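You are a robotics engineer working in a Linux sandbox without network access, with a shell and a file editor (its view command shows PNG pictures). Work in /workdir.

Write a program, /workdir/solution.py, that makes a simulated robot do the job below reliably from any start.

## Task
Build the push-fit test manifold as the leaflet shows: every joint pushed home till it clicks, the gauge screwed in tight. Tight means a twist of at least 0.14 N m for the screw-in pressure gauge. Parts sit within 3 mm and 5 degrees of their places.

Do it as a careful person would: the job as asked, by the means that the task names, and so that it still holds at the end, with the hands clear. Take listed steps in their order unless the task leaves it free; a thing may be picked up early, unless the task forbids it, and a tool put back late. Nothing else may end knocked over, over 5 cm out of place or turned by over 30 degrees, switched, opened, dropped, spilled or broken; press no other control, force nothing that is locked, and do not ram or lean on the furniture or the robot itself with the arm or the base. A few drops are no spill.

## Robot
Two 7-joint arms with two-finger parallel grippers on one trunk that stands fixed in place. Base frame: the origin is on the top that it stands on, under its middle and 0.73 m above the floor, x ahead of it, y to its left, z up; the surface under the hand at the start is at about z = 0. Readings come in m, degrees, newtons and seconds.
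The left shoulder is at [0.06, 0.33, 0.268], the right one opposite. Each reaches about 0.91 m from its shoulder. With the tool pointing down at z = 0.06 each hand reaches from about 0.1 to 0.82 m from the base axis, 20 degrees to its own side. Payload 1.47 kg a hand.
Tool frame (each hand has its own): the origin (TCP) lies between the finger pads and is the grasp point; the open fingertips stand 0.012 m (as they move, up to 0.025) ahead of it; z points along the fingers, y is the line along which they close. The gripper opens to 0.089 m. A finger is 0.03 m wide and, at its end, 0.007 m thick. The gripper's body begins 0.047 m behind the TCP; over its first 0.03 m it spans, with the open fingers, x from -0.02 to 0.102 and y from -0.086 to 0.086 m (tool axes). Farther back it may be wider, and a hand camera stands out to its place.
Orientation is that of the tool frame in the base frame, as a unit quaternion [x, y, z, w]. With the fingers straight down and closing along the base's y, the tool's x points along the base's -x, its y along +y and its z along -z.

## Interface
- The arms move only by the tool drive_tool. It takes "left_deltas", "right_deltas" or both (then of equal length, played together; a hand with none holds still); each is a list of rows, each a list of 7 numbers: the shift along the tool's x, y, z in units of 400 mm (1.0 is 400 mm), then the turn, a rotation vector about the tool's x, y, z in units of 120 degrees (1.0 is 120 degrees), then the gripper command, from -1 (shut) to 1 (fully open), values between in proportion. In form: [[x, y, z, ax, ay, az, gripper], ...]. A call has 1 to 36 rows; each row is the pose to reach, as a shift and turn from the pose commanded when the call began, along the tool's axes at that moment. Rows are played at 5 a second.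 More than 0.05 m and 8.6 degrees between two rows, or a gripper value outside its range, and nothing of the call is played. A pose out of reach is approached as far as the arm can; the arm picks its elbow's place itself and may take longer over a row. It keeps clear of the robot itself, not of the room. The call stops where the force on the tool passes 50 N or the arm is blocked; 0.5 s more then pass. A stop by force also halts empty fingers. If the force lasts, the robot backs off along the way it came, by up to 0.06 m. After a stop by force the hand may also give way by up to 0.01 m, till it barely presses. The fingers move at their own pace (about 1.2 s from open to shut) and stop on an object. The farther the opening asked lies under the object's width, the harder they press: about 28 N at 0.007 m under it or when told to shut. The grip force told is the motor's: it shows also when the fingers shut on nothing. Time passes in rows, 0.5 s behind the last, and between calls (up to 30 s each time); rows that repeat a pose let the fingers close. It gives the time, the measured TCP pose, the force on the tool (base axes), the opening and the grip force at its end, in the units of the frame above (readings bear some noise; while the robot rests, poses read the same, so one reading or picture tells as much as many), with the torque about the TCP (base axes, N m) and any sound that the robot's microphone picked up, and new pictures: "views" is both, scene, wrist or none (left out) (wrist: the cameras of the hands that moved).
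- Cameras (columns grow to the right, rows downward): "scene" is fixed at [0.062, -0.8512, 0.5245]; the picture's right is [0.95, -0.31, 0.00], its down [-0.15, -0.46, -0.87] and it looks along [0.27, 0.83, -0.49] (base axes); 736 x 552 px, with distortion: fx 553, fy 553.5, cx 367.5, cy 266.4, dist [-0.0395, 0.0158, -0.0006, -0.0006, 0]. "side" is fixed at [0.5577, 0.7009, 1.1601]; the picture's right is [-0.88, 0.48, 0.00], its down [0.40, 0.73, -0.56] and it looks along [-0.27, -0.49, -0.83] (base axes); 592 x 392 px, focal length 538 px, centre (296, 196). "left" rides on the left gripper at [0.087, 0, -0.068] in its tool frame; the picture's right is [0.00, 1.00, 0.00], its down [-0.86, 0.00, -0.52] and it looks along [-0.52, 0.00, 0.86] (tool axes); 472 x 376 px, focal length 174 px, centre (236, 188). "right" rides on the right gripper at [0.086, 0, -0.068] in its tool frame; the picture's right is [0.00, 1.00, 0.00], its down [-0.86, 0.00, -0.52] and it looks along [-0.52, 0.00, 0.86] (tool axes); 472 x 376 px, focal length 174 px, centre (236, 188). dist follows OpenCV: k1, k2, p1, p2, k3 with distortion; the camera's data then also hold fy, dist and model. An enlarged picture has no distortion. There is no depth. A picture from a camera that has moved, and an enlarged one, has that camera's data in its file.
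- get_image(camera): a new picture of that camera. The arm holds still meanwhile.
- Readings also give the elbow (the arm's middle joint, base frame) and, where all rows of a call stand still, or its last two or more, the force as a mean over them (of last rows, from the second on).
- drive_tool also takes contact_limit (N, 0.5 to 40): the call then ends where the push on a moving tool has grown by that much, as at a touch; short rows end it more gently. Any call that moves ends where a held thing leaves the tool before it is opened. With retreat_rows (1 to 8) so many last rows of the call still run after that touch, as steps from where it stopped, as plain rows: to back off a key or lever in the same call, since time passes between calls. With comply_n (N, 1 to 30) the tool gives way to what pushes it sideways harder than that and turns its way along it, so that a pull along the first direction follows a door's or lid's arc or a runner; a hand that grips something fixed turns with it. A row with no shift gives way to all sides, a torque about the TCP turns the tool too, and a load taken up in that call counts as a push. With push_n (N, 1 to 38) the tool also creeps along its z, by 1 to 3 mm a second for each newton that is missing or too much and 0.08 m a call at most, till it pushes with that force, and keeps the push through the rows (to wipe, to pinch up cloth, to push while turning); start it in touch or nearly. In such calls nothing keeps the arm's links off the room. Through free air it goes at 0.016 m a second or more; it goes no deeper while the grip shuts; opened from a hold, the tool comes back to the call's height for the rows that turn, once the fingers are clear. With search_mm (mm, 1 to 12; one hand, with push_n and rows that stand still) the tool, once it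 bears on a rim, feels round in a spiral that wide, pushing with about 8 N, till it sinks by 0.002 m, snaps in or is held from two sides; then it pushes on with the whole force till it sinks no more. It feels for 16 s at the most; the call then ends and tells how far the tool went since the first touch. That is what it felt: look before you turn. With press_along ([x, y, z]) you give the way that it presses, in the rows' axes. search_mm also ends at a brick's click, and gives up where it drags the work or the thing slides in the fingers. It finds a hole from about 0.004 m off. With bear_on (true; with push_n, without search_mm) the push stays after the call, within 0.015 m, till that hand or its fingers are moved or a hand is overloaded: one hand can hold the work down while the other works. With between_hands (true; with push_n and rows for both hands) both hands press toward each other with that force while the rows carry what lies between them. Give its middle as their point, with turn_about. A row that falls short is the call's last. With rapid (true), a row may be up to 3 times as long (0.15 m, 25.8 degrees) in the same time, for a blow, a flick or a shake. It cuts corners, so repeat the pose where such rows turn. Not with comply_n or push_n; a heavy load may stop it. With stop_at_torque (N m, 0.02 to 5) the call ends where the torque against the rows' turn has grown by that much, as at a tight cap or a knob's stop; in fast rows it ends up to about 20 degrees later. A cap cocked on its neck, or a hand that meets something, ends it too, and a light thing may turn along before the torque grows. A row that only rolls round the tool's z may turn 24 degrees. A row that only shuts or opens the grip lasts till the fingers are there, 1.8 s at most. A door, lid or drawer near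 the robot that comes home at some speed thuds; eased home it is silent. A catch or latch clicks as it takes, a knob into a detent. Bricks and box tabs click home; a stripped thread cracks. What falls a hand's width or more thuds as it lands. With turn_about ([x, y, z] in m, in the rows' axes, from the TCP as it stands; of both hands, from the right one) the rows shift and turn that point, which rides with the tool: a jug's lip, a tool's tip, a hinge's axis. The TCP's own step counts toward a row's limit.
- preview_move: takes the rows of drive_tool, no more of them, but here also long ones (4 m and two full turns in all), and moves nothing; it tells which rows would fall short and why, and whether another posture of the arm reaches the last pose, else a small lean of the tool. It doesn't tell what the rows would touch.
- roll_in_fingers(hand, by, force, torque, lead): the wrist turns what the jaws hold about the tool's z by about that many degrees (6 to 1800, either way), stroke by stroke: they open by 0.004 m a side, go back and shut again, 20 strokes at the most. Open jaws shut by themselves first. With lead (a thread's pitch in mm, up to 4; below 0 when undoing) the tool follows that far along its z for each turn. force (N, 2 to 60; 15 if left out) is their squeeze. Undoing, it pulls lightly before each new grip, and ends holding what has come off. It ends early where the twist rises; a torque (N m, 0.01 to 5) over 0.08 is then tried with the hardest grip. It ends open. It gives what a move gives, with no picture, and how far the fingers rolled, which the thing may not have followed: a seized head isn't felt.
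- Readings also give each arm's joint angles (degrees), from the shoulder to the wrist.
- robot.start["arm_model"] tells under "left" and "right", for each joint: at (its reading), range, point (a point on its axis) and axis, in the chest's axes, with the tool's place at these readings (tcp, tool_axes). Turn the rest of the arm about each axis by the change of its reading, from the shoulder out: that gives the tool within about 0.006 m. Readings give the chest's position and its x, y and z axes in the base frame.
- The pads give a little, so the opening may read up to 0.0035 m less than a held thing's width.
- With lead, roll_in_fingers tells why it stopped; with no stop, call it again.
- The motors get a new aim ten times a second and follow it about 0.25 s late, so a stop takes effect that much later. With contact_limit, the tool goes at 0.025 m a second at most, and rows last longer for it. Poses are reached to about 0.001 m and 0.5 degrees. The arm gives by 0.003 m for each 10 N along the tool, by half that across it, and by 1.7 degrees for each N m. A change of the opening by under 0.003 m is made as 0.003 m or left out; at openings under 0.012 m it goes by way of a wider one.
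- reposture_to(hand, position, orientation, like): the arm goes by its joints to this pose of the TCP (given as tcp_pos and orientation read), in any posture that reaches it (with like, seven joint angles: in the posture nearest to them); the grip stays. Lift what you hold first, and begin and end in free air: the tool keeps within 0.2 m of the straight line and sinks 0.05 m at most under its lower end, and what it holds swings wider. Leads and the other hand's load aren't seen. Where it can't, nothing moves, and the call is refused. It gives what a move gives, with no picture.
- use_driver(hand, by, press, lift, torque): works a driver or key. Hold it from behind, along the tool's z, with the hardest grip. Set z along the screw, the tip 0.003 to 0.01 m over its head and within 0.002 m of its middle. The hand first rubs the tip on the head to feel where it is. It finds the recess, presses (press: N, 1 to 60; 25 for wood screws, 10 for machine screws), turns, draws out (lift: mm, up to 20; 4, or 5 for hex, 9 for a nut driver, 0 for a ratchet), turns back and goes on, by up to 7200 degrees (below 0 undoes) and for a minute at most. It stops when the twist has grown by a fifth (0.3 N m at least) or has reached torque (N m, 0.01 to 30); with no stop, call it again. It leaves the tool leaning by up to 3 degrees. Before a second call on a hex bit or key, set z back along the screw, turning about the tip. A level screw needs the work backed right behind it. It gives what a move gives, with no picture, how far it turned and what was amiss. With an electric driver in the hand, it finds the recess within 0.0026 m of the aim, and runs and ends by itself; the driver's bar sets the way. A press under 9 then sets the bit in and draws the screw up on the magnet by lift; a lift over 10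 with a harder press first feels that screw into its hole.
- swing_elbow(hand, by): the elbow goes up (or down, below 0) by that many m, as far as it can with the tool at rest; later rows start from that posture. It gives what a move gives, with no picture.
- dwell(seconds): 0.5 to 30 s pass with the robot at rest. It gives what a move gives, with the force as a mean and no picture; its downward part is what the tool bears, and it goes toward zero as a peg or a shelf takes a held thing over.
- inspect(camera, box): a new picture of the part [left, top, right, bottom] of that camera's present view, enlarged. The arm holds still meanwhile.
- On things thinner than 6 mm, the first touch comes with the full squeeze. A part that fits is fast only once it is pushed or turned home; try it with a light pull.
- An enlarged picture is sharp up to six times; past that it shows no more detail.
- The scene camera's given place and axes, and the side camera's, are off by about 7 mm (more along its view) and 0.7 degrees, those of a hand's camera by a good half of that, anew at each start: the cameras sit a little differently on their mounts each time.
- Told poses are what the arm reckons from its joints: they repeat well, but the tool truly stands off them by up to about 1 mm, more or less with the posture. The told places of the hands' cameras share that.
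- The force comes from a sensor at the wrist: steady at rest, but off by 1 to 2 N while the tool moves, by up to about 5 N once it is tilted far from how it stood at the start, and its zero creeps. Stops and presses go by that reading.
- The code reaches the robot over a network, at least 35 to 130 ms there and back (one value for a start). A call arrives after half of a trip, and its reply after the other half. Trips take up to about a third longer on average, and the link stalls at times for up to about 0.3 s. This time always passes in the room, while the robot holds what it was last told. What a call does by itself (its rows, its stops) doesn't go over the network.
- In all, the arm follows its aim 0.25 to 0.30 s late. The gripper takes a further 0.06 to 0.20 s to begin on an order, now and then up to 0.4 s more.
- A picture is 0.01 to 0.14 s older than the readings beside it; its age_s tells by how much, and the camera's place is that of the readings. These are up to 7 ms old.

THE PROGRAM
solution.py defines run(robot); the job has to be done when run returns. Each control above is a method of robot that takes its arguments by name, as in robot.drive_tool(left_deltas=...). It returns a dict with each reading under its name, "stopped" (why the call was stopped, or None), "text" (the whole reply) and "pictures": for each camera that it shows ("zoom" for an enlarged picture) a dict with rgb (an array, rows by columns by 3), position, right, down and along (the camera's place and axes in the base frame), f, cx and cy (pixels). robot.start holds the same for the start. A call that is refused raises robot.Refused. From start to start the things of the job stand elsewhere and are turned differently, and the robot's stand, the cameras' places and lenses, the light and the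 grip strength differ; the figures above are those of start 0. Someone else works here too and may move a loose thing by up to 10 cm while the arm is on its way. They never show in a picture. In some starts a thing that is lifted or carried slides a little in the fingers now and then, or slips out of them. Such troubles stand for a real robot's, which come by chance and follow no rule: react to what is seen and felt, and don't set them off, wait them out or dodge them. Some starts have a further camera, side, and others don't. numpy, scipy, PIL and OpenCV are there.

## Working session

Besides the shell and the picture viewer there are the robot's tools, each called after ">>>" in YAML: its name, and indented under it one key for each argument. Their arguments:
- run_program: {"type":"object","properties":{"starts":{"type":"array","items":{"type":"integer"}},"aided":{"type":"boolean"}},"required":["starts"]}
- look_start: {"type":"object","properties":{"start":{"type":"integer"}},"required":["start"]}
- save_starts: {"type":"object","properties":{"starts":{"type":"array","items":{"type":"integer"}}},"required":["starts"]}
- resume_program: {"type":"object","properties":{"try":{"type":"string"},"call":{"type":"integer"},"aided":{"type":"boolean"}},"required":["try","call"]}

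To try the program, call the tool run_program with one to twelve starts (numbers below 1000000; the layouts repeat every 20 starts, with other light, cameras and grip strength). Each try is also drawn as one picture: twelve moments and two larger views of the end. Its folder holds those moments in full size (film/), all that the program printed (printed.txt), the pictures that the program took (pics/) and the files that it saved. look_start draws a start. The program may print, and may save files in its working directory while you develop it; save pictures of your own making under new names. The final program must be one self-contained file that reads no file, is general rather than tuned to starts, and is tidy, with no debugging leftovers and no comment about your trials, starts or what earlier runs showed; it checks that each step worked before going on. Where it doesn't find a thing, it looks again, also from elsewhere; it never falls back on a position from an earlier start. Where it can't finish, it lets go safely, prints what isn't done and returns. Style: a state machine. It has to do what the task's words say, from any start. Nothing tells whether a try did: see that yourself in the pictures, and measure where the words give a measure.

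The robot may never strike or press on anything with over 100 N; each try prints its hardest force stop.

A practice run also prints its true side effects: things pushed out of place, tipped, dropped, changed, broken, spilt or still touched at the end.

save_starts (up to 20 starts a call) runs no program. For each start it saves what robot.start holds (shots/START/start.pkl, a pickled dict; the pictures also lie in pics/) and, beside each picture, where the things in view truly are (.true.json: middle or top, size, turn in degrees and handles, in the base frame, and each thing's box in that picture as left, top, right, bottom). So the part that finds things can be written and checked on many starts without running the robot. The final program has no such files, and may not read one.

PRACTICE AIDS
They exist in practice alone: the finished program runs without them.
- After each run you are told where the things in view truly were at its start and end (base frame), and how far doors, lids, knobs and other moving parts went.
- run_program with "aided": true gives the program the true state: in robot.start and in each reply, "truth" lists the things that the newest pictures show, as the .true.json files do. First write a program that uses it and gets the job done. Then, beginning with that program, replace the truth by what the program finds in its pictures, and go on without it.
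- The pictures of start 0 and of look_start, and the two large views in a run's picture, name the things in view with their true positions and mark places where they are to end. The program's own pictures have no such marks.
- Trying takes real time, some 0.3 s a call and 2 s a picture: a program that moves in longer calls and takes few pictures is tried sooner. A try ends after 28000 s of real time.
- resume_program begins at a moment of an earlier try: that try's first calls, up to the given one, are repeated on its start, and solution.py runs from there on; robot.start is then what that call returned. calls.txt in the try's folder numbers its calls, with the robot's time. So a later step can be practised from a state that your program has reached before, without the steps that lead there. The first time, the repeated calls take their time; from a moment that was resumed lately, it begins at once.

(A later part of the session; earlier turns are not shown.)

>>> run_program:
  starts: [14]

```text
start 14: the program ran to its end; ended at 11 s after 13 calls; force stops 0; side effects: none; picture: runs/002_start14/film.png
truly, at the start (base frame, m): red-taped copper pipe middle [0.345, 0.335, 0.07], turned -90.0 degrees; blue-taped copper pipe middle [0.345, 0.275, 0.043], turned -90.0 degrees; green-taped copper pipe middle [0.265, 0.335, 0.055], turned -90.0 degrees; push-fit gauge fitting middle [0.403, -0.191, 0.013], turned 74.0 degrees; screw-in pressure gauge middle [0.254, -0.412, 0.027], turned -128.0 degrees; push-fit relief valve middle [0.321, -0.514, 0.012], turned 57.0 degrees; push-fit shut-off valve middle [0.357, -0.131, 0.011], turned -107.0 degrees; yellow-taped copper pipe middle [0.185, 0.353, 0.008], turned -98.0 degrees; push-fit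 stop end middle [0.324, 0.061, 0.016], turned -121.0 degrees; leaflet middle [0.556, -0.05, 0.133], turned -85.0 degrees
truly, at the end (base frame, m): red-taped copper pipe middle [0.345, 0.335, 0.07], turned -90.0 degrees; blue-taped copper pipe middle [0.345, 0.275, 0.043], turned -90.0 degrees; green-taped copper pipe middle [0.265, 0.335, 0.055], turned -90.0 degrees; push-fit gauge fitting middle [0.403, -0.191, 0.013], turned 74.0 degrees; screw-in pressure gauge middle [0.254, -0.412, 0.027], turned -128.0 degrees; push-fit relief valve middle [0.321, -0.514, 0.012], turned 57.0 degrees; push-fit shut-off valve middle [0.357, -0.131, 0.011], turned -107.0 degrees; yellow-taped copper pipe middle [0.185, 0.353, 0.008], turned -98.0 degrees; push-fit stop end middle [0.324, 0.061, 0.016], turned -121.0 degrees; leaflet middle [0.556, -0.05, 0.133], turned -85.0 degrees
([-0.525 , -0.8511,  0.    ]), 'down': array([-0.7152,  0.4412, -0.5421]), 'along': array([ 0.4614, -0.2846, -0.8403]), 'f': 3325.4, 'cx': 674.6, 'cy': 380.1, 'age_s': 0.113} (550, 736, 3)
clock: 10.3
left_tcp_pos: [0.299, 0.6203, 0.3499]
left_orientation: [0.0, 1.0, 0.0, -0.002]
left_contact_force: [-0.1, 0.5, -0.3]
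left_wrist_torque: [-0.08, -0.01, 0.0]
left_width: 0.0888
left_finger_force: 0.0
left_joint angles: [59.8, -75.7, -46.5, 109.8, -57.0, 123.1, -174.7]
left_elbow: [-0.0449, 0.5871, 0.3749]
right_tcp_pos: [0.361, -0.0502, 0.2985]
right_orientation: [-0.001, 0.977, 0.0, 0.214]
right_contact_force: [0.2, 0.2, 0.2]
right_wrist_torque: [-0.02, 0.05, -0.01]
right_width: 0.0888
right_finger_force: 0.1
right_joint angles: [68.6, -26.2, -14.0, 135.2, -31.0, 59.2, -111.3]
right_elbow: [0.041, -0.4122, 0.5528]
right joints allow a turn about the tool's z of: [350.0, -70.0]
chest position: [0.0001, 0.0, 0.2681]
chest axes: [[1.0, 0.0, 0.0], [0.0, 1.0, 0.0], [0.0, 0.0, 1.0]]
1.71 times; it has an f, cx and cy of its own {'position': array([ 0.2537, -0.0506,  0.3234]), 'right': array([-0.001 ,  1.    , -0.0016]), 'down': array([0.5619, 0.0019, 0.8272]), 'along': array([ 8.272e-01, -1.000e-04, -5.619e-01]), 'f': 297.6, 'cx': 236.0, 'cy': 321.3, 'age_s': 0.033} (376, 472, 3)
3.76 times; it has an f, cx and cy of its own {'position': array([ 0.2537, -0.0507,  0.3234]), 'right': array([-0.001 ,  1.    , -0.0016]), 'down': array([0.562 , 0.0019, 0.8271]), 'along': array([ 8.271e-01, -1.000e-04, -5.620e-01]), 'f': 654.7, 'cx': 446.6, 'cy': 706.9, 'age_s': 0.043} (376, 472, 3)
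3.76 times; it has an f, cx and cy of its own {'position': array([ 0.2537, -0.0507,  0.3233]), 'right': array([-0.001 ,  1.    , -0.0016]), 'down': array([0.562 , 0.0019, 0.8271]), 'along': array([ 8.271e-01, -1.000e-04, -5.620e-01]), 'f': 654.7, 'cx': 33.0, 'cy': 706.9, 'age_s': 0.02} (376, 472, 3)
3.76 times; it has an f, cx and cy of its own {'position': array([ 0.2537, -0.0508,  0.3233]), 'right': array([-0.001 ,  1.    , -0.0017]), 'down': array([0.5621, 0.002 , 0.8271]), 'along': array([ 8.271e-01, -2.000e-04, -5.621e-01]), 'f': 654.7, 'cx': 446.6, 'cy': 406.1, 'age_s': 0.04} (376, 472, 3)
3.76 times; it has an f, cx and cy of its own {'position': array([ 0.2536, -0.0508,  0.3233]), 'right': array([-0.001 ,  1.    , -0.0017]), 'down': array([0.5621, 0.002 , 0.827 ]), 'along': array([ 8.270e-01, -2.000e-04, -5.621e-01]), 'f': 654.7, 'cx': 33.0, 'cy': 406.1, 'age_s': 0.027} (376, 472, 3)
```

```bash
cd /workdir; ls -R runs; cat runs/002_start14/calls.txt | cut -c1-200; head -40 runs/002_start14/printed.txt | cut -c1-300
```

```text
runs:
002_start14

runs/002_start14:
calls.txt
film
film.png
pics
printed.txt
solution.py

runs/002_start14/film:
00_0s.png
01_0s.png
02_5s.png
03_5s.png
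04_5s.png
05_5s.png
06_10s.png
07_10s.png
08_10s.png
09_10s.png
10_11s.png
11_11s.png

runs/002_start14/pics:
000_left.json
000_left.png
000_right.json
000_right.png
000_scene.json
000_scene.png
000_side.json
000_side.png
001_scene.json
001_scene.png
002_zoom.json
002_zoom.png
003_zoom.json
003_zoom.png
004_zoom.json
004_zoom.png
005_zoom.json
005_zoom.png
006_zoom.json
006_zoom.png
007_zoom.json
007_zoom.png
008_right.json
008_right.png
010_zoom.json
010_zoom.png
011_zoom.json
011_zoom.png
012_zoom.json
012_zoom.png
013_zoom.json
013_zoom.png
014_zoom.json
014_zoom.png
1 4.7 s drive_tool
2 4.8 s inspect
3 4.9 s inspect
4 5.0 s inspect
5 5.1 s inspect
6 5.3 s inspect
7 5.4 s inspect
8 10.3 s drive_tool
9 10.4 s inspect
10 10.5 s inspect
11 10.6 s inspect
12 10.8 s inspect
13 10.9 s inspect
clock: 4.7
left_tcp_pos: [0.2991, 0.6206, 0.3497]
left_orientation: [0.001, 1.0, -0.001, -0.001]
left_contact_force: [0.0, 0.7, -0.2]
left_wrist_torque: [-0.1, -0.01, -0.01]
left_width: 0.0888
left_finger_force: 0.1
left_joint angles: [59.9, -75.8, -46.6, 109.6, -57.0, 123.2, -174.8]
left_elbow: [-0.0449, 0.5871, 0.3749]
right_tcp_pos: [0.2999, -0.4995, 0.3501]
right_orientation: [-0.001, 1.0, 0.001, 0.001]
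right_contact_force: [0.0, 0.2, 0.3]
right_wrist_torque: [-0.03, 0.01, 0.0]
right_width: 0.0888
right_finger_force: 0.1
right_joint angles: [51.5, -67.8, -40.9, 123.9, -40.7, 111.7, -164.3]
right_elbow: [-0.0731, -0.552, 0.4149]
left joints allow a turn about the tool's z of: [10.0, -360.0]
right joints allow a turn about the tool's z of: [360.0, -50.0]
chest position: [0.0001, 0.0, 0.2681]
chest axes: [[1.0, 0.0, 0.0], [0.0, 1.0, 0.0], [0.0, 0.0, 1.0]]
dict_keys(['stopped', 'text', 'clock', 'left_tcp_pos', 'left_orientation', 'left_contact_force', 'left_wrist_torque', 'left_width', 'left_finger_force', 'left_joint angles', 'left_elbow', 'right_tcp_pos', 'right_orientation', 'right_contact_force', 'right_wrist_torque', 'right_width', 'right_finger_
1.89 times; it has an f, cx and cy of its own {'position': array([-0.1492,  0.295 ,  0.9516]), 'right': array([-0.525 , -0.8511,  0.    ]), 'down': array([-0.7152,  0.4412, -0.5421]), 'along': array([ 0.4614, -0.2846, -0.8403]), 'f': 1280.0, 'cx': 439.1, 'cy': 505.7, 'age_s': 0.093} (550, 736, 3)
4.56 times; it has an f, cx and cy of its own {'position': array([-0.1492,  0.295 ,  0.9516]), 'right': array([-0.525 , -0.8511,  0.    ]), 'down': array([-0.7152,  0.4412, -0.5421]), 'along': array([ 0.4614, -0.2846, -0.8403]), 'f': 3092.8, 'cx': 882.9, 'cy': 898.4, 'age_s': 0.08} (550, 736, 3)
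4.55 times; it has an f, cx and cy of its own {'position': array([-0.1492,  0.295 ,  0.9516]), 'right': array([-0.525 , -0.8511,  0.    ]), 'down': array([-0.7152,  0.4412, -0.5421]), 'along': array([ 0.4614, -0.2846, -0.8403]), 'f': 3090.6, 'cx': 379.1, 'cy': 1080.1, 'age_s': 0.076} (550, 736, 3)
4.58 times; it has an f, cx and cy of its own {'position': array([-0.1492,  0.295 ,  0.9516]), 'right': array([-0.525 , -0.8511,  0.    ]), 'down': array([-0.7152,  0.4412, -0.5421]), 'along': array([ 0.4614, -0.2846, -0.8403]), 'f': 3105.9, 'cx': 792.4, 'cy': 579.5, 'age_s': 0.063} (550, 736, 3)
4.57 times; it has an f, cx and cy of its own {'position': array([-0.1492,  0.295 ,  0.9516]), 'right': array([-0.525 , -0.8511,  0.    ]), 'down': array([-0.7152,  0.4412, -0.5421]), 'along': array([ 0.4614, -0.2846, -0.8403]), 'f': 3103.8, 'cx': 241.3, 'cy': 808.2, 'age_s': 0.116} (550, 736, 3)
4.90 times; it has an f, cx and cy of its own {'position': array([-0.1492,  0.295 ,  0.9516]), 'right': array([-0.525 , -0.8511,  0.    ]), 'down': array([-0.7152,  0.4412, -0.5421]), 'along': array([ 0.4614, -0.2846, -0.8403]), 'f': 3325.4, 'cx': 674.6, 'cy': 380.1, 'age_s': 0.113} (550, 736, 3)
clock: 10.3
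left_tcp_pos: [0.299, 0.6203, 0.3499]
left_orientation: [0.0, 1.0, 0.0, -0.002]
left_contact_force: [-0.1, 0.5, -0.3]
left_wrist_torque: [-0.08, -0.01, 0.0]
left_width: 0.0888
left_finger_force: 0.0
left_joint angles: [59.8, -75.7, -46.5, 109.8, -57.0, 123.1, -174.7]
left_elbow: [-0.0449, 0.5871, 0.3749]
right_tcp_pos: [0.361, -0.0502, 0.2985]
right_orientation: [-0.001, 0.977, 0.0, 0.214]
right_contact_force: [0.2, 0.2, 0.2]
```

View /workdir/runs/002_start14/pics/002_zoom.png

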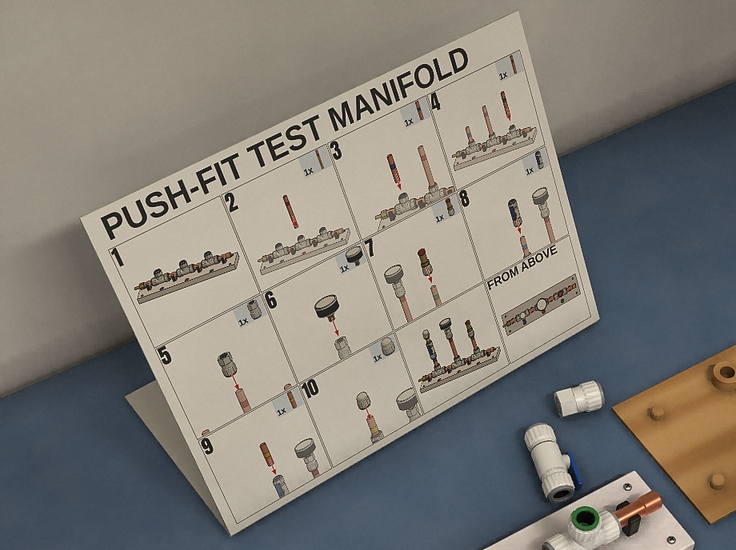

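```bash
cd /workdir; python3 -c "
import cv2,numpy as np
ims=[cv2.imread(f'runs/002_start14/pics/{i:03d}_zoom.png') for i in (3,4,5,6)]
cv2.imwrite('view/a.png',np.vstack([np.hstack(ims[:2]),np.hstack(ims[2:])]))
ims=[cv2.imread(f'runs/002_start14/pics/{i:03d}_zoom.png')[::-1,::-1] for i in (14,13,12,11)]
cv2.imwrite('view/b.png',cv2.resize(np.vstack([np.hstack(ims[:2]),np.hstack(ims[2:])]),None,fx=1.5,fy=1.5,interpolation=cv2.INTER_CUBIC))
"
```

```text
(no output)
```

View /workdir/view/a.png

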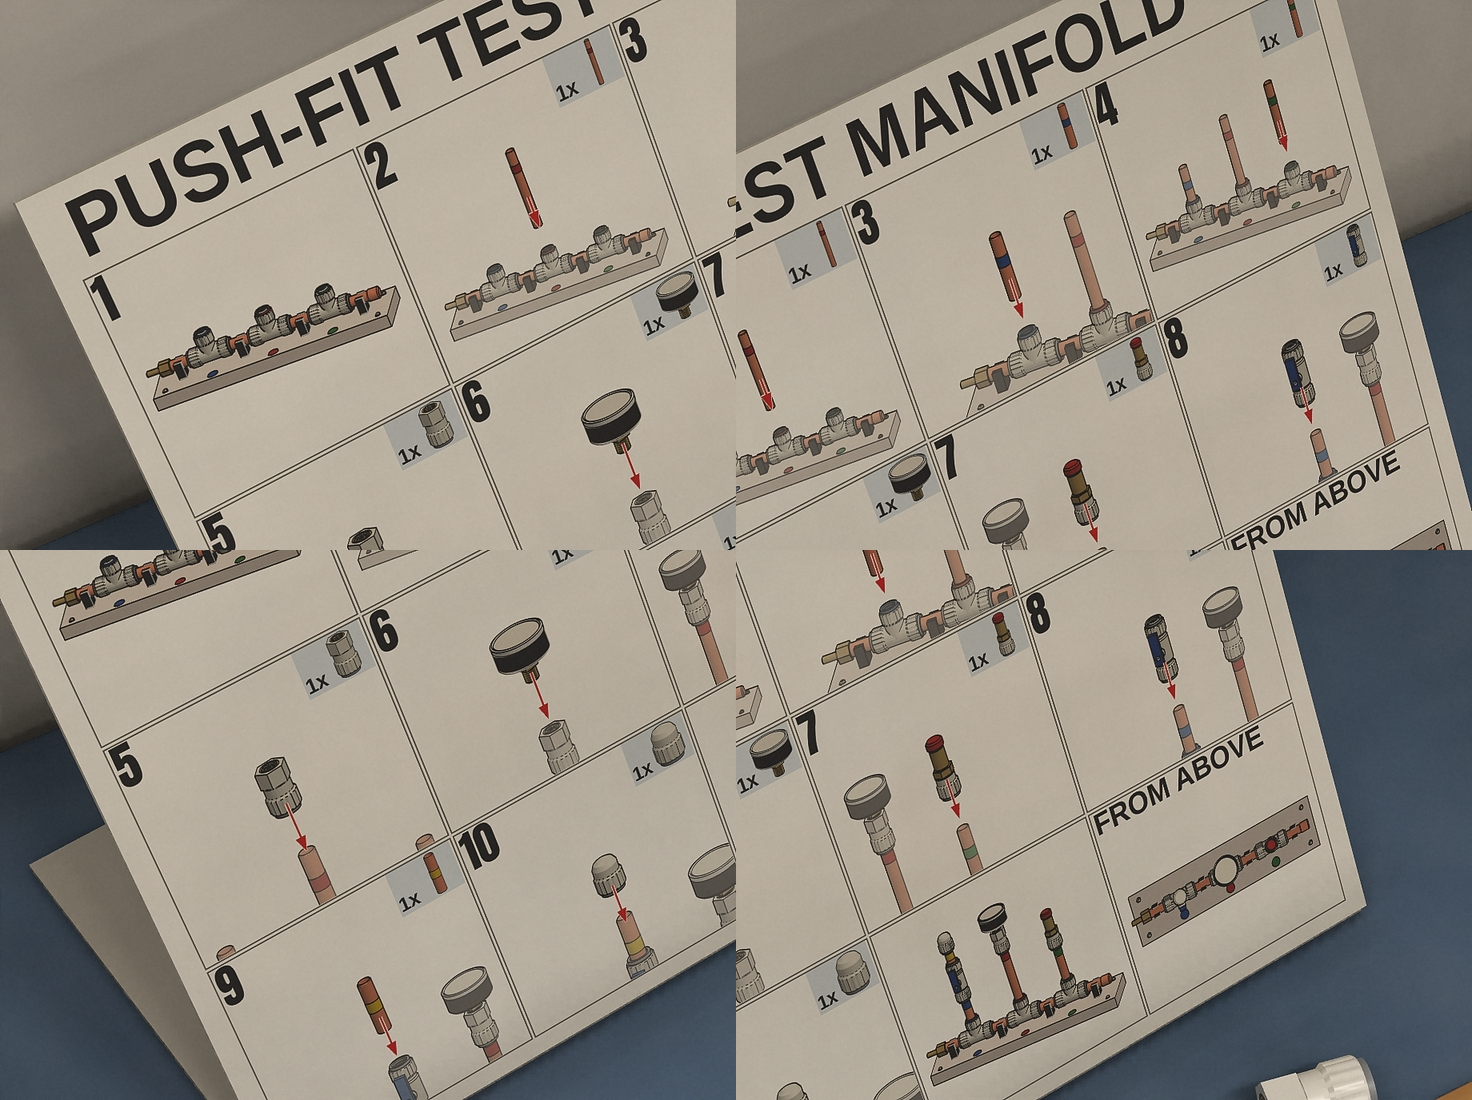

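View /workdir/view/b.png

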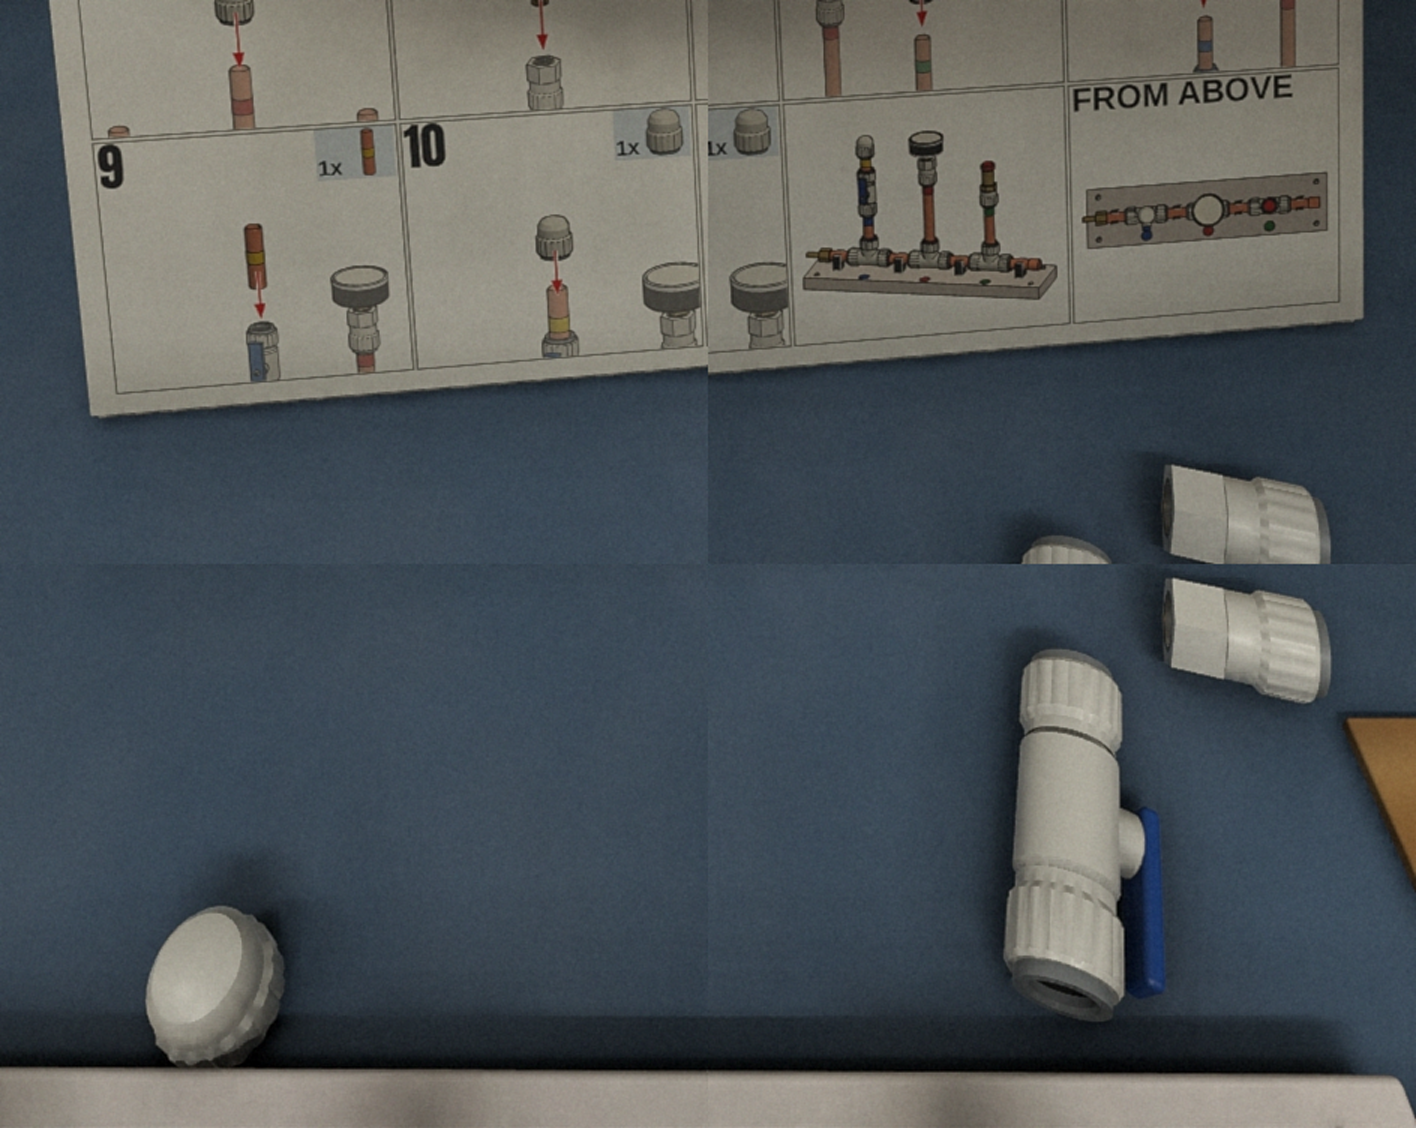

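```bash
cd /workdir; cat > solution.py <<'E'
import numpy as np, cv2
from scipy.spatial.transform import Rotation as Rot
def run(robot):
    st=robot.start
    def rows(r,h,p,R,g=1):
        p0=np.array(r[h+'_tcp_pos']);R0=Rot.from_quat(r[h+'_orientation'])
        d=R0.inv().apply(np.array(p)-p0); rv=(R0.inv()*R).as_rotvec(degrees=True)
        return [[*(d*k/20/0.4),*(rv*k/20/120),g] for k in range(1,21)]
    D=Rot.from_quat([0,1,0,0])
    r=robot.drive_tool(left_deltas=rows(st,'left',[0.3,0.55,0.35],D))
    R=Rot.from_euler('y',-25,degrees=True)*D
    r=robot.drive_tool(right_deltas=rows(r,'right',[0.40,-0.15,0.21],R),views='wrist')
    print(r['text'])
    def shot(p,w,name):
        c=r['pictures']['right']
        d=np.array(p)-c['position']; z=d@c['along']; u=c['cx']+c['f']*(d@c['right'])/z; v=c['cy']+c['f']*(d@c['down'])/z
        h=w/z*c['f']
        q=robot.inspect(camera='right',box=[int(u-h),int(v-h*.8),int(u+h),int(v+h*.8)])
        cv2.imwrite(name+'.png',q['pictures']['zoom']['rgb'][::-1,::-1,::-1])
    shot([0.545,-0.20,0.125],0.06,'p8')
    shot([0.505,-0.10,0.05],0.06,'p11')
    shot([0.51,-0.20,0.05],0.06,'p12')
    shot([0.535,-0.10,0.125],0.06,'p7')
E
```

```text
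(no output)
```

>>> run_program:
  starts: [14]

```text
start 14: the program ran to its end; ended at 10 s after 6 calls; force stops 0; side effects: none; picture: runs/003_start14/film.png
truly, at the start (base frame, m): red-taped copper pipe middle [0.345, 0.335, 0.07], turned -90.0 degrees; blue-taped copper pipe middle [0.345, 0.275, 0.043], turned -90.0 degrees; green-taped copper pipe middle [0.265, 0.335, 0.055], turned -90.0 degrees; push-fit gauge fitting middle [0.403, -0.191, 0.013], turned 74.0 degrees; screw-in pressure gauge middle [0.254, -0.412, 0.027], turned -128.0 degrees; push-fit relief valve middle [0.321, -0.514, 0.012], turned 57.0 degrees; push-fit shut-off valve middle [0.357, -0.131, 0.011], turned -107.0 degrees; yellow-taped copper pipe middle [0.185, 0.353, 0.008], turned -98.0 degrees; push-fit stop end middle [0.324, 0.061, 0.016], turned -121.0 degrees; leaflet middle [0.556, -0.05, 0.133], turned -85.0 degrees
truly, at the end (base frame, m): red-taped copper pipe middle [0.345, 0.335, 0.07], turned -90.0 degrees; blue-taped copper pipe middle [0.345, 0.275, 0.043], turned -90.0 degrees; green-taped copper pipe middle [0.265, 0.335, 0.055], turned -90.0 degrees; push-fit gauge fitting middle [0.403, -0.191, 0.013], turned 74.0 degrees; screw-in pressure gauge middle [0.254, -0.412, 0.027], turned -128.0 degrees; push-fit relief valve middle [0.321, -0.514, 0.012], turned 57.0 degrees; push-fit shut-off valve middle [0.357, -0.131, 0.011], turned -107.0 degrees; yellow-taped copper pipe middle [0.185, 0.353, 0.008], turned -98.0 degrees; push-fit stop end middle [0.324, 0.061, 0.016], turned -121.0 degrees; leaflet middle [0.556, -0.05, 0.133], turned -85.0 degrees
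clock: 9.3
left_tcp_pos: [0.2993, 0.5501, 0.3494]
left_orientation: [0.0, 1.0, 0.0, -0.001]
left_contact_force: [0.0, 0.8, -0.3]
left_wrist_torque: [-0.12, 0.0, 0.0]
left_width: 0.0888
left_finger_force: 0.0
left_joint angles: [55.8, -72.4, -43.8, 118.5, -47.9, 117.5, -167.4]
left_elbow: [-0.06, 0.572, 0.3929]
right_tcp_pos: [0.3996, -0.1499, 0.2098]
right_orientation: [0.001, 0.977, 0.001, 0.215]
right_contact_force: [0.3, 0.3, 0.2]
right_wrist_torque: [-0.03, 0.06, -0.02]
right_width: 0.0888
right_finger_force: 0.1
right_joint angles: [38.0, -29.2, -5.3, 154.5, -27.1, 36.3, -127.6]
right_elbow: [-0.0139, -0.394, 0.5489]
right joints allow a turn about the tool's z of: [360.0, -70.0]
chest position: [0.0001, 0.0, 0.2681]
chest axes: [[1.0, 0.0, 0.0], [0.0, 1.0, 0.0], [0.0, 0.0, 1.0]]
```

>>> look_start:
  start: 2

```text
clock: 0.0
left_tcp_pos: [0.3549, 0.1664, 0.3522]
left_orientation: [0.0, 1.0, 0.0, 0.0]
left_contact_force: [0.0, 0.0, 0.0]
left_wrist_torque: [0.0, 0.0, 0.0]
left_width: 0.0888
left_finger_force: 0.0
left_joint angles: [61.1, -30.4, -23.5, 122.0, -11.7, 86.3, -138.7]
left_elbow: [0.027, 0.4338, 0.5451]
right_tcp_pos: [0.3783, -0.1017, 0.3191]
right_orientation: [0.001, 1.0, 0.0, 0.0]
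right_contact_force: [0.0, 0.0, 0.0]
right_wrist_torque: [0.0, 0.0, 0.0]
right_width: 0.0888
right_finger_force: 0.1
right_joint angles: [47.7, -17.3, -10.2, 119.3, -3.1, 77.7, -141.4]
right_elbow: [0.0409, -0.364, 0.563]
chest position: [-0.0, 0.0002, 0.2681]
chest axes: [[1.0, -0.0004, 0.0], [0.0004, 1.0, 0.0], [0.0, 0.0, 1.0]]
pictures: runs/004_start2/pics/000_scene.png, runs/004_start2/pics/000_right.png, runs/004_start2/pics/000_left.png, runs/004_start2/pics/000_side.png
```

```bash
cd /workdir; ls runs/003_start14; python3 -c "
import cv2,numpy as np
ims=[cv2.imread(f'runs/003_start14/{i}.png') for i in ('p7','p8','p11','p12')]
cv2.imwrite('view/b.png',cv2.convertScaleAbs(cv2.resize(np.vstack([np.hstack(ims[:2]),np.hstack(ims[2:])]),None,fx=1.5,fy=1.5,interpolation=cv2.INTER_CUBIC),alpha=1.7))
"
```

```text
calls.txt
film
film.png
p11.png
p12.png
p7.png
p8.png
pics
printed.txt
solution.py
```

View /workdir/view/b.png

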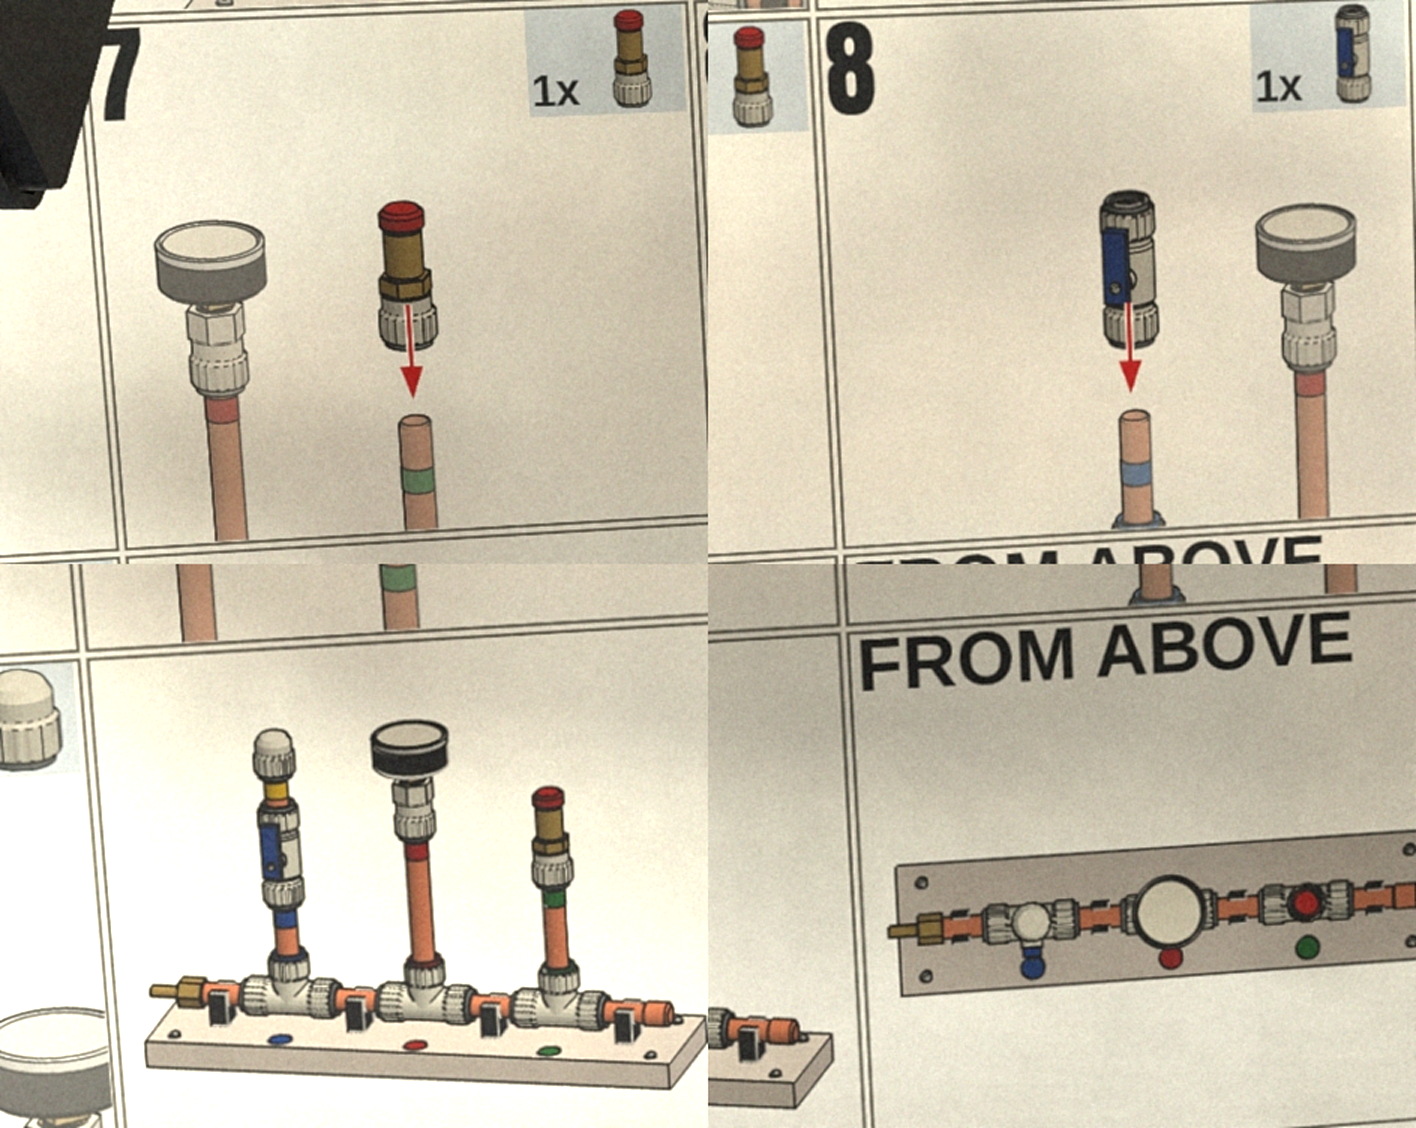

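View /workdir/runs/003_start14/film.png

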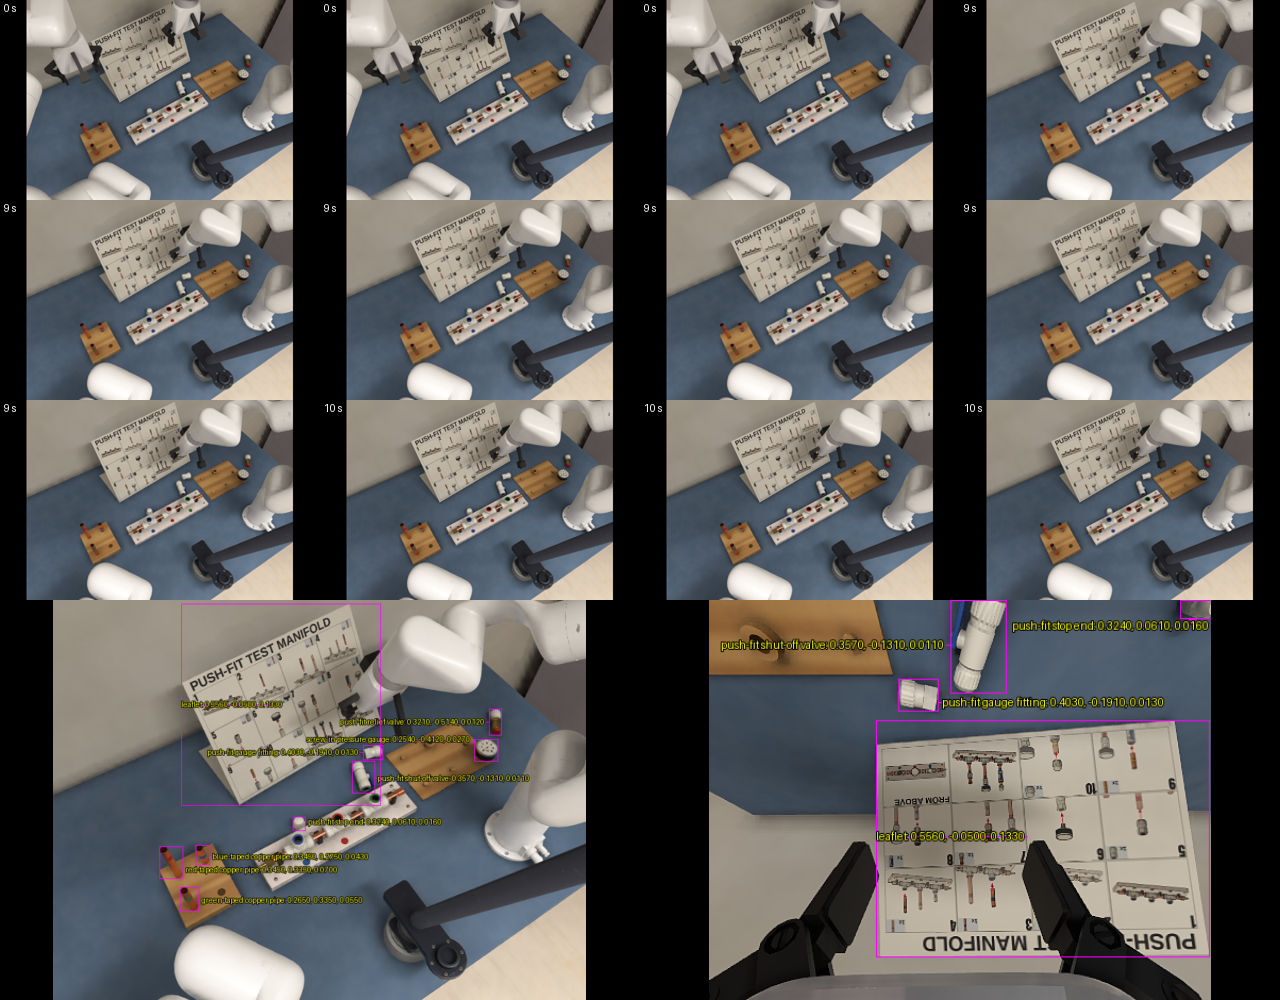

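```bash
cd /workdir; python3 - <<'E'
import pickle,numpy as np
from scipy.spatial.transform import Rotation as Rot
for s in range(20):
    d=pickle.load(open(f'shots/{s}/start.pkl','rb'))
    o=[]
    for h in ('left','right'):
        c=d['pictures'][h]; R=Rot.from_quat(d[h+'_orientation'])
        o.append((np.round(R.inv().apply(c['position']-d[h+'_tcp_pos']),4).tolist(),np.round(R.inv().apply(c['along']),3).tolist(),c['f'],c['rgb'].shape[:2],c.get('dist')))
    print(s,*o,d['pictures']['scene']['f'],np.round(d['left_joint angles']),sep=' ')
E
mkdir -p exp; cat > exp/base.py <<'E'
import numpy as np, cv2, pickle
from scipy.spatial.transform import Rotation as Rot
np.set_printoptions(precision=4,suppress=True,linewidth=200)
DOWN=Rot.from_quat([0,1,0,0])
def ori(yaw=0,pitch=0):
    """yaw about base z; pitch>0 leans the fingertips toward the camera's side"""
    return Rot.from_euler('z',yaw,degrees=True)*DOWN*Rot.from_euler('y',pitch,degrees=True)
class B:
    def __init__(s,robot):
        s.robot=robot; s.r=robot.start; s.g={'left':1,'right':1}; s.pics=[]
        for h in s.g:
            if s.r[h+'_finger_force']>3: s.g[h]=-1
    def pose(s,h): return np.array(s.r[h+'_tcp_pos']),Rot.from_quat(s.r[h+'_orientation'])
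    def say(s,h,tag=''):
        r=s.r
        extra=[l for l in r['text'].split('\n') if not l.startswith(('left','right','chest','clock'))]
        print(tag,h,'t',r['clock'],r[h+'_tcp_pos'],r[h+'_orientation'],'F',r[h+'_contact_force'],'T',r[h+'_wrist_torque'],'w',r[h+'_width'],r[h+'_finger_force'],'q',np.round(r[h+'_joint angles']),r['stopped'] or '',extra or '')
    def move(s,h,p=None,R=None,g=None,step=0.03,astep=7,hold=0,tag='',**kw):
        p0,R0=s.pose(h)
        p=p0 if p is None else np.array(p,float); R=R0 if R is None else R
        if g is not None: s.g[h]=g
        d=R0.inv().apply(p-p0); rv=(R0.inv()*R).as_rotvec(degrees=True)
        n=min(36-hold,max(1,int(np.ceil(max(np.linalg.norm(d)/step,np.linalg.norm(rv)/astep)))))
        rows=[[*(d*k/n/0.4),*(rv*k/n/120),s.g[h]] for k in list(range(1,n+1))+[n]*hold]
        s.r=s.robot.drive_tool(**{h+'_deltas':rows},**kw); s.say(h,tag); return s.r
    def still(s,h,n=2,g=None,tag='',**kw):
        if g is not None: s.g[h]=g
        s.r=s.robot.drive_tool(**{h+'_deltas':[[0,0,0,0,0,0,s.g[h]]]*n},**kw); s.say(h,tag); return s.r
    def pic(s,cam,name=None):
        r=s.robot.get_image(camera=cam); c=r['pictures'][cam]; s.keep(c,cam,name); return c
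    def keep(s,c,cam,name):
        c=dict(c); c['cam']=cam; c['name']=name
        for h in ('left','right'): c[h]=(s.r[h+'_tcp_pos'],s.r[h+'_orientation'],s.r[h+'_width'])
        s.pics.append(c)
        if name: cv2.imwrite(name+'.png',c['rgb'][:,:,::-1])
    def zoom(s,cam,p,w,name=None,c=None):
        if c is None:
            if cam in s.g:
                p0,R=s.pose(cam); c=dict(position=p0+R.apply([.0865,0,-.068]),right=R.apply([0,1,0]),down=R.apply([-.856,0,-.517]),along=R.apply([-.517,0,.856]),f=174.1,cx=236,cy=188,shape=(376,472))
            else: c=dict(s.robot.start['pictures'][cam]); c['shape']=c['rgb'].shape[:2]
        H,W=c['shape']
        d=np.array(p)-c['position']; z=d@c['along']; u=c['cx']+c['f']*(d@c['right'])/z; v=c['cy']+c['f']*(d@c['down'])/z
        hh=w/z*c['f']
        q=s.robot.inspect(camera=cam,box=[int(max(0,u-hh)),int(max(0,v-hh*.8)),int(min(W,u+hh)),int(min(H,v+hh*.8))])
        s.keep(q['pictures']['zoom'],cam,name); return q['pictures']['zoom']
    def dump(s): pickle.dump(s.pics,open('pics.pkl','wb'))
def gw(w): return 2*w/0.0888-1
E
cat > exp/e1.py <<'E'
def run(robot):
    b=B(robot)
    b.move('right',[0.25,-0.3,0.3],ori(0))
    M=np.array([0.30,0.05,0.04])
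    k=0
    for yaw,pitch,p in [(0,0,[0.38,0.05,0.17]),(0,0,[0.36,0.13,0.12]),(0,0,[0.30,0.05,0.12]),(-60,0,[0.33,0.0,0.15]),(-90,10,[0.30,0.0,0.15]),(-150,0,[0.24,0.02,0.15]),(-180,-10,[0.24,0.08,0.13])]:
        b.move('left',p,ori(yaw,pitch),hold=1)
        b.pic('left',f'w{k}')
        for j,dy in enumerate((-0.08,0,0.08)):
            try: b.zoom('left',M+[0,dy,0],0.065,f'z{k}_{j}')
            except Exception as e: print(e)
        k+=1
    b.dump()
E
cat exp/base.py exp/e1.py > solution.py
```

```text
0 ([0.0873, -0.0005, -0.0667], [-0.517, 0.001, 0.856], 174.1, (376, 472), None) ([0.0869, -0.0001, -0.0674], [-0.516, 0.002, 0.856], 174.1, (376, 472), None) 553.0 [  69.  -29.  -42.  130.  -20.   74. -144.]
1 ([0.0864, 0.0006, -0.0667], [-0.516, -0.003, 0.857], 174.1, (376, 472), None) ([0.0864, 0.0002, -0.0673], [-0.516, -0.002, 0.857], 174.1, (376, 472), None) 546.3 [  78.  -22.  -57.  121.  -19.   72. -150.]
2 ([0.0871, 0.0004, -0.0668], [-0.517, 0.001, 0.856], 174.1, (376, 472), None) ([0.0867, 0.0, -0.0674], [-0.517, 0.001, 0.856], 174.1, (376, 472), None) 723.5 [  61.  -30.  -24.  122.  -12.   86. -139.]
3 ([0.0873, 0.0001, -0.0662], [-0.516, -0.0, 0.856], 174.1, (376, 472), None) ([0.0867, 0.0004, -0.0674], [-0.516, -0.0, 0.857], 174.1, (376, 472), None) 710.9 [  70.  -26.  -42.  125.  -17.   75. -144.]
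4 ([0.0856, 0.0004, -0.0666], [-0.517, 0.001, 0.856], 174.1, (376, 472), None) ([0.086, -0.0002, -0.0672], [-0.516, 0.001, 0.856], 174.1, (376, 472), None) 551.2 [  65.  -42.  -39.  132.  -25.   84. -143.]
5 ([0.0869, 0.0004, -0.0666], [-0.516, -0.002, 0.856], 174.1, (376, 472), None) ([0.0866, 0.0001, -0.0674], [-0.517, -0.0, 0.856], 174.1, (376, 472), None) 509.1 [  34.  -31.  -17.  128.   -9.   82. -159.]
6 ([0.0861, 0.0006, -0.0662], [-0.517, 0.0, 0.856], 174.1, (376, 472), None) ([0.0864, -0.0002, -0.0668], [-0.518, 0.001, 0.856], 174.1, (376, 472), None) 652.8 [  80.  -43.  -49.  131.  -31.   81. -135.]
7 ([0.0859, 0.0001, -0.0668], [-0.518, 0.0, 0.856], 174.1, (376, 472), None) ([0.0864, -0.0005, -0.0678], [-0.517, 0.001, 0.856], 174.1, (376, 472), None) 620.2 [  40.  -11.   -1.  120.   -0.   71. -141.]
8 ([0.0863, 0.0003, -0.0664], [-0.518, 0.001, 0.856], 174.1, (376, 472), None) ([0.086, 0.0002, -0.0676], [-0.516, 0.0, 0.856], 174.1, (376, 472), None) 730.8 [  51.  -34.  -28.  127.  -15.   84. -152.]
9 ([0.0877, -0.0003, -0.0665], [-0.518, 0.001, 0.856], 174.1, (376, 472), None) ([0.0869, 0.0004, -0.0672], [-0.517, -0.001, 0.856], 174.1, (376, 472), None) 730.8 [ 100.  -35.  -70.  108.  -32.   87. -144.]
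10 ([0.0861, 0.0008, -0.0666], [-0.515, 0.001, 0.857], 174.1, (376, 472), None) ([0.0861, 0.0003, -0.0672], [-0.515, 0.002, 0.857], 174.1, (376, 472), None) 608.9 [  68.  -32.  -41.  128.  -20.   78. -144.]
11 ([0.0861, 0.0001, -0.0666], [-0.518, 0.002, 0.856], 174.1, (376, 472), None) ([0.0863, -0.0003, -0.0671], [-0.518, 0.002, 0.856], 174.1, (376, 472), None) 589.5 [-28.  -5.  13. 110.   1.  75. 165.]
12 ([0.0863, 0.0006, -0.0666], [-0.519, 0.001, 0.855], 174.1, (376, 472), None) ([0.0866, 0.0, -0.0671], [-0.519, 0.001, 0.855], 174.1, (376, 472), None) 645.5 [-64. -15.   5. 122.   1.  73. 120.]
13 ([0.0859, 0.0004, -0.0664], [-0.518, 0.0, 0.856], 174.1, (376, 472), None) ([0.0862, -0.0003, -0.0671], [-0.518, 0.001, 0.856], 174.1, (376, 472), None) 554.1 [  36.  -26.  -16.  124.   -7.   81. -158.]
14 ([0.0871, -0.0001, -0.0668], [-0.516, -0.002, 0.857], 174.1, (376, 472), None) ([0.0869, 0.0001, -0.0673], [-0.516, -0.002, 0.857], 174.1, (376, 472), None) 678.6 [  62.  -38.  -34.  122.  -20.   91. -147.]
15 ([0.0871, -0.0005, -0.0668], [-0.517, 0.001, 0.856], 174.1, (376, 472), None) ([0.0867, 0.0002, -0.067], [-0.517, 0.0, 0.856], 174.1, (376, 472), None) 624.5 [  75.  -25.  -53.  122.  -21.   75. -150.]
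16 ([0.0866, -0.0005, -0.0667], [-0.516, 0.0, 0.856], 174.1, (376, 472), None) ([0.087, -0.0003, -0.0672], [-0.517, 0.0, 0.856], 174.1, (376, 472), None) 539.9 [  54.  -23.  -17.  123.   -7.   79. -141.]
17 ([0.087, -0.0004, -0.0662], [-0.517, 0.0, 0.856], 174.1, (376, 472), None) ([0.087, -0.0001, -0.0672], [-0.517, -0.001, 0.856], 174.1, (376, 472), None) 702.5 [-84. -16.  20. 113.   6.  83. 115.]
18 ([0.0861, -0.0009, -0.0665], [-0.516, -0.0, 0.857], 174.1, (376, 472), None) ([0.0865, -0.0004, -0.0674], [-0.516, -0.0, 0.857], 174.1, (376, 472), None) 465.0 [  27.   -6.    2.  117.    0.   69. -151.]
19 ([0.086, 0.0003, -0.0664], [-0.518, 0.0, 0.856], 174.1, (376, 472), None) ([0.0862, -0.0001, -0.0671], [-0.518, -0.001, 0.856], 174.1, (376, 472), None) 625.3 [  83.  -45.  -45.  121.  -30.   93. -134.]
```

>>> run_program:
  starts: [0]

```text
start 0: the program ran to its end; ended at 18 s after 36 calls; force stops 0; side effects: none; picture: runs/005_start0/film.png
truly, at the start (base frame, m): red-taped copper pipe middle [0.345, 0.385, 0.07], turned -90.0 degrees; blue-taped copper pipe middle [0.345, 0.325, 0.043], turned -90.0 degrees; green-taped copper pipe middle [0.265, 0.385, 0.055], turned -90.0 degrees; push-fit gauge fitting middle [0.376, -0.017, 0.013], turned -160.0 degrees; screw-in pressure gauge middle [0.425, -0.101, 0.022], turned -178.0 degrees; push-fit relief valve middle [0.221, -0.437, 0.012], turned -83.0 degrees; push-fit shut-off valve middle [0.388, -0.221, 0.016], turned 93.0 degrees; yellow-taped copper pipe middle [0.384, 0.142, 0.008], turned -45.0 degrees; push-fit stop end middle [0.091, -0.231, 0.016], turned -59.0 degrees; leaflet middle [0.551, 0.174, 0.133], turned -84.0 degrees
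truly, at the end (base frame, m): red-taped copper pipe middle [0.345, 0.385, 0.07], turned -90.0 degrees; blue-taped copper pipe middle [0.345, 0.325, 0.043], turned -90.0 degrees; green-taped copper pipe middle [0.265, 0.385, 0.055], turned -90.0 degrees; push-fit gauge fitting middle [0.376, -0.017, 0.013], turned -160.0 degrees; screw-in pressure gauge middle [0.425, -0.101, 0.022], turned -178.0 degrees; push-fit relief valve middle [0.221, -0.437, 0.012], turned -83.0 degrees; push-fit shut-off valve middle [0.388, -0.221, 0.016], turned 93.0 degrees; yellow-taped copper pipe middle [0.384, 0.142, 0.008], turned -45.0 degrees; push-fit stop end middle [0.091, -0.231, 0.016], turned -59.0 degrees; leaflet middle [0.551, 0.174, 0.133], turned -84.0 degrees
 right t 2.7 [0.2502, -0.3005, 0.2991] [0.001, 1.0, 0.002, 0.001] F [0.3, 0.1, 0.2] T [-0.03, 0.05, 0.0] w 0.0887 0.0 q [  28.  -61.  -11.  148.   -9.   92. -157.]  
 left t 4.9 [0.3801, 0.0502, 0.17] [0.0, 1.0, 0.0, 0.0] F [-0.2, 0.0, -0.4] T [0.0, -0.02, 0.01] w 0.0887 0.0 q [  80.   -5.  -38.  132.   -4.   53. -136.]  
 left t 6.9 [0.3593, 0.13, 0.1196] [0.0, 1.0, 0.0, 0.0] F [0.3, -0.1, 0.0] T [0.01, 0.05, 0.01] w 0.0887 0.1 q [  76.  -15.  -42.  148.  -14.   44. -135.]  
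 left t 8.9 [0.2997, 0.0497, 0.1197] [0.001, 1.0, 0.0, 0.0] F [0.0, -0.1, -0.2] T [0.01, 0.01, 0.0] w 0.0887 0.0 q [  82.  -11.  -33.  147.   -9.   43. -124.]  
 left t 12.0 [0.331, 0.0005, 0.1508] [0.499, 0.867, 0.0, -0.002] F [-0.2, -0.4, -0.1] T [0.06, -0.02, 0.0] w 0.0887 0.1 q [ 134.  -15.  -81.  132.  -18.   52. -175.]  
 left t 14.2 [0.3003, -0.0007, 0.1494] [0.704, 0.705, 0.062, -0.06] F [0.2, -0.2, -0.3] T [0.04, 0.03, -0.01] w 0.0887 0.1 q [ 154.  -48.  -84.  125.  -50.   81. -175.]  
 left t 16.0 [0.2779, 0.0067, 0.1498] [0.826, 0.562, 0.038, -0.037] F [0.1, -0.2, -0.4] T [0.05, 0.01, 0.0] w 0.0887 0.1 q [ 175. -115.  -54.  128.  -89.  138. -175.]  
 left t 17.2 [0.2778, 0.0069, 0.15] [0.826, 0.561, 0.042, -0.039] F [0.0, 0.0, -0.1] T [0.02, 0.01, 0.0] w 0.0887 0.0 q [ 175. -115.  -54.  128.  -88.  139. -175.]
```

```bash
cd /workdir; python3 - <<'E'
import pickle,numpy as np,cv2
from scipy.spatial.transform import Rotation as Rot
P=pickle.load(open('runs/005_start0/pics.pkl','rb'))
for c in P[::2]:
    p,q,w=c['left']; R=Rot.from_quat(q)
    print(c['name'],np.round(R.inv().apply(c['position']-p),4),np.round(R.inv().apply(c['along']),4),np.round(R.inv().apply(c['right']),4),c['f'])
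ims={c['name']:c['rgb'][:,:,::-1] for c in P}
rows=[np.hstack([ims[f'w{k}']]+[ims[f'z{k}_{j}'] for j in range(3)]) for k in (0,2,4)]
cv2.imwrite('view/a.png',np.vstack(rows))
E
```

```text
Traceback (most recent call last):
  File "<stdin>", line 6, in <module>
  File "scipy/spatial/transform/_rotation.pyx", line 2578, in scipy.spatial.transform._rotation.Rotation.apply
ValueError: setting an array element with a sequence. The requested array has an inhomogeneous shape after 1 dimensions. The detected shape was (3,) + inhomogeneous part.
```

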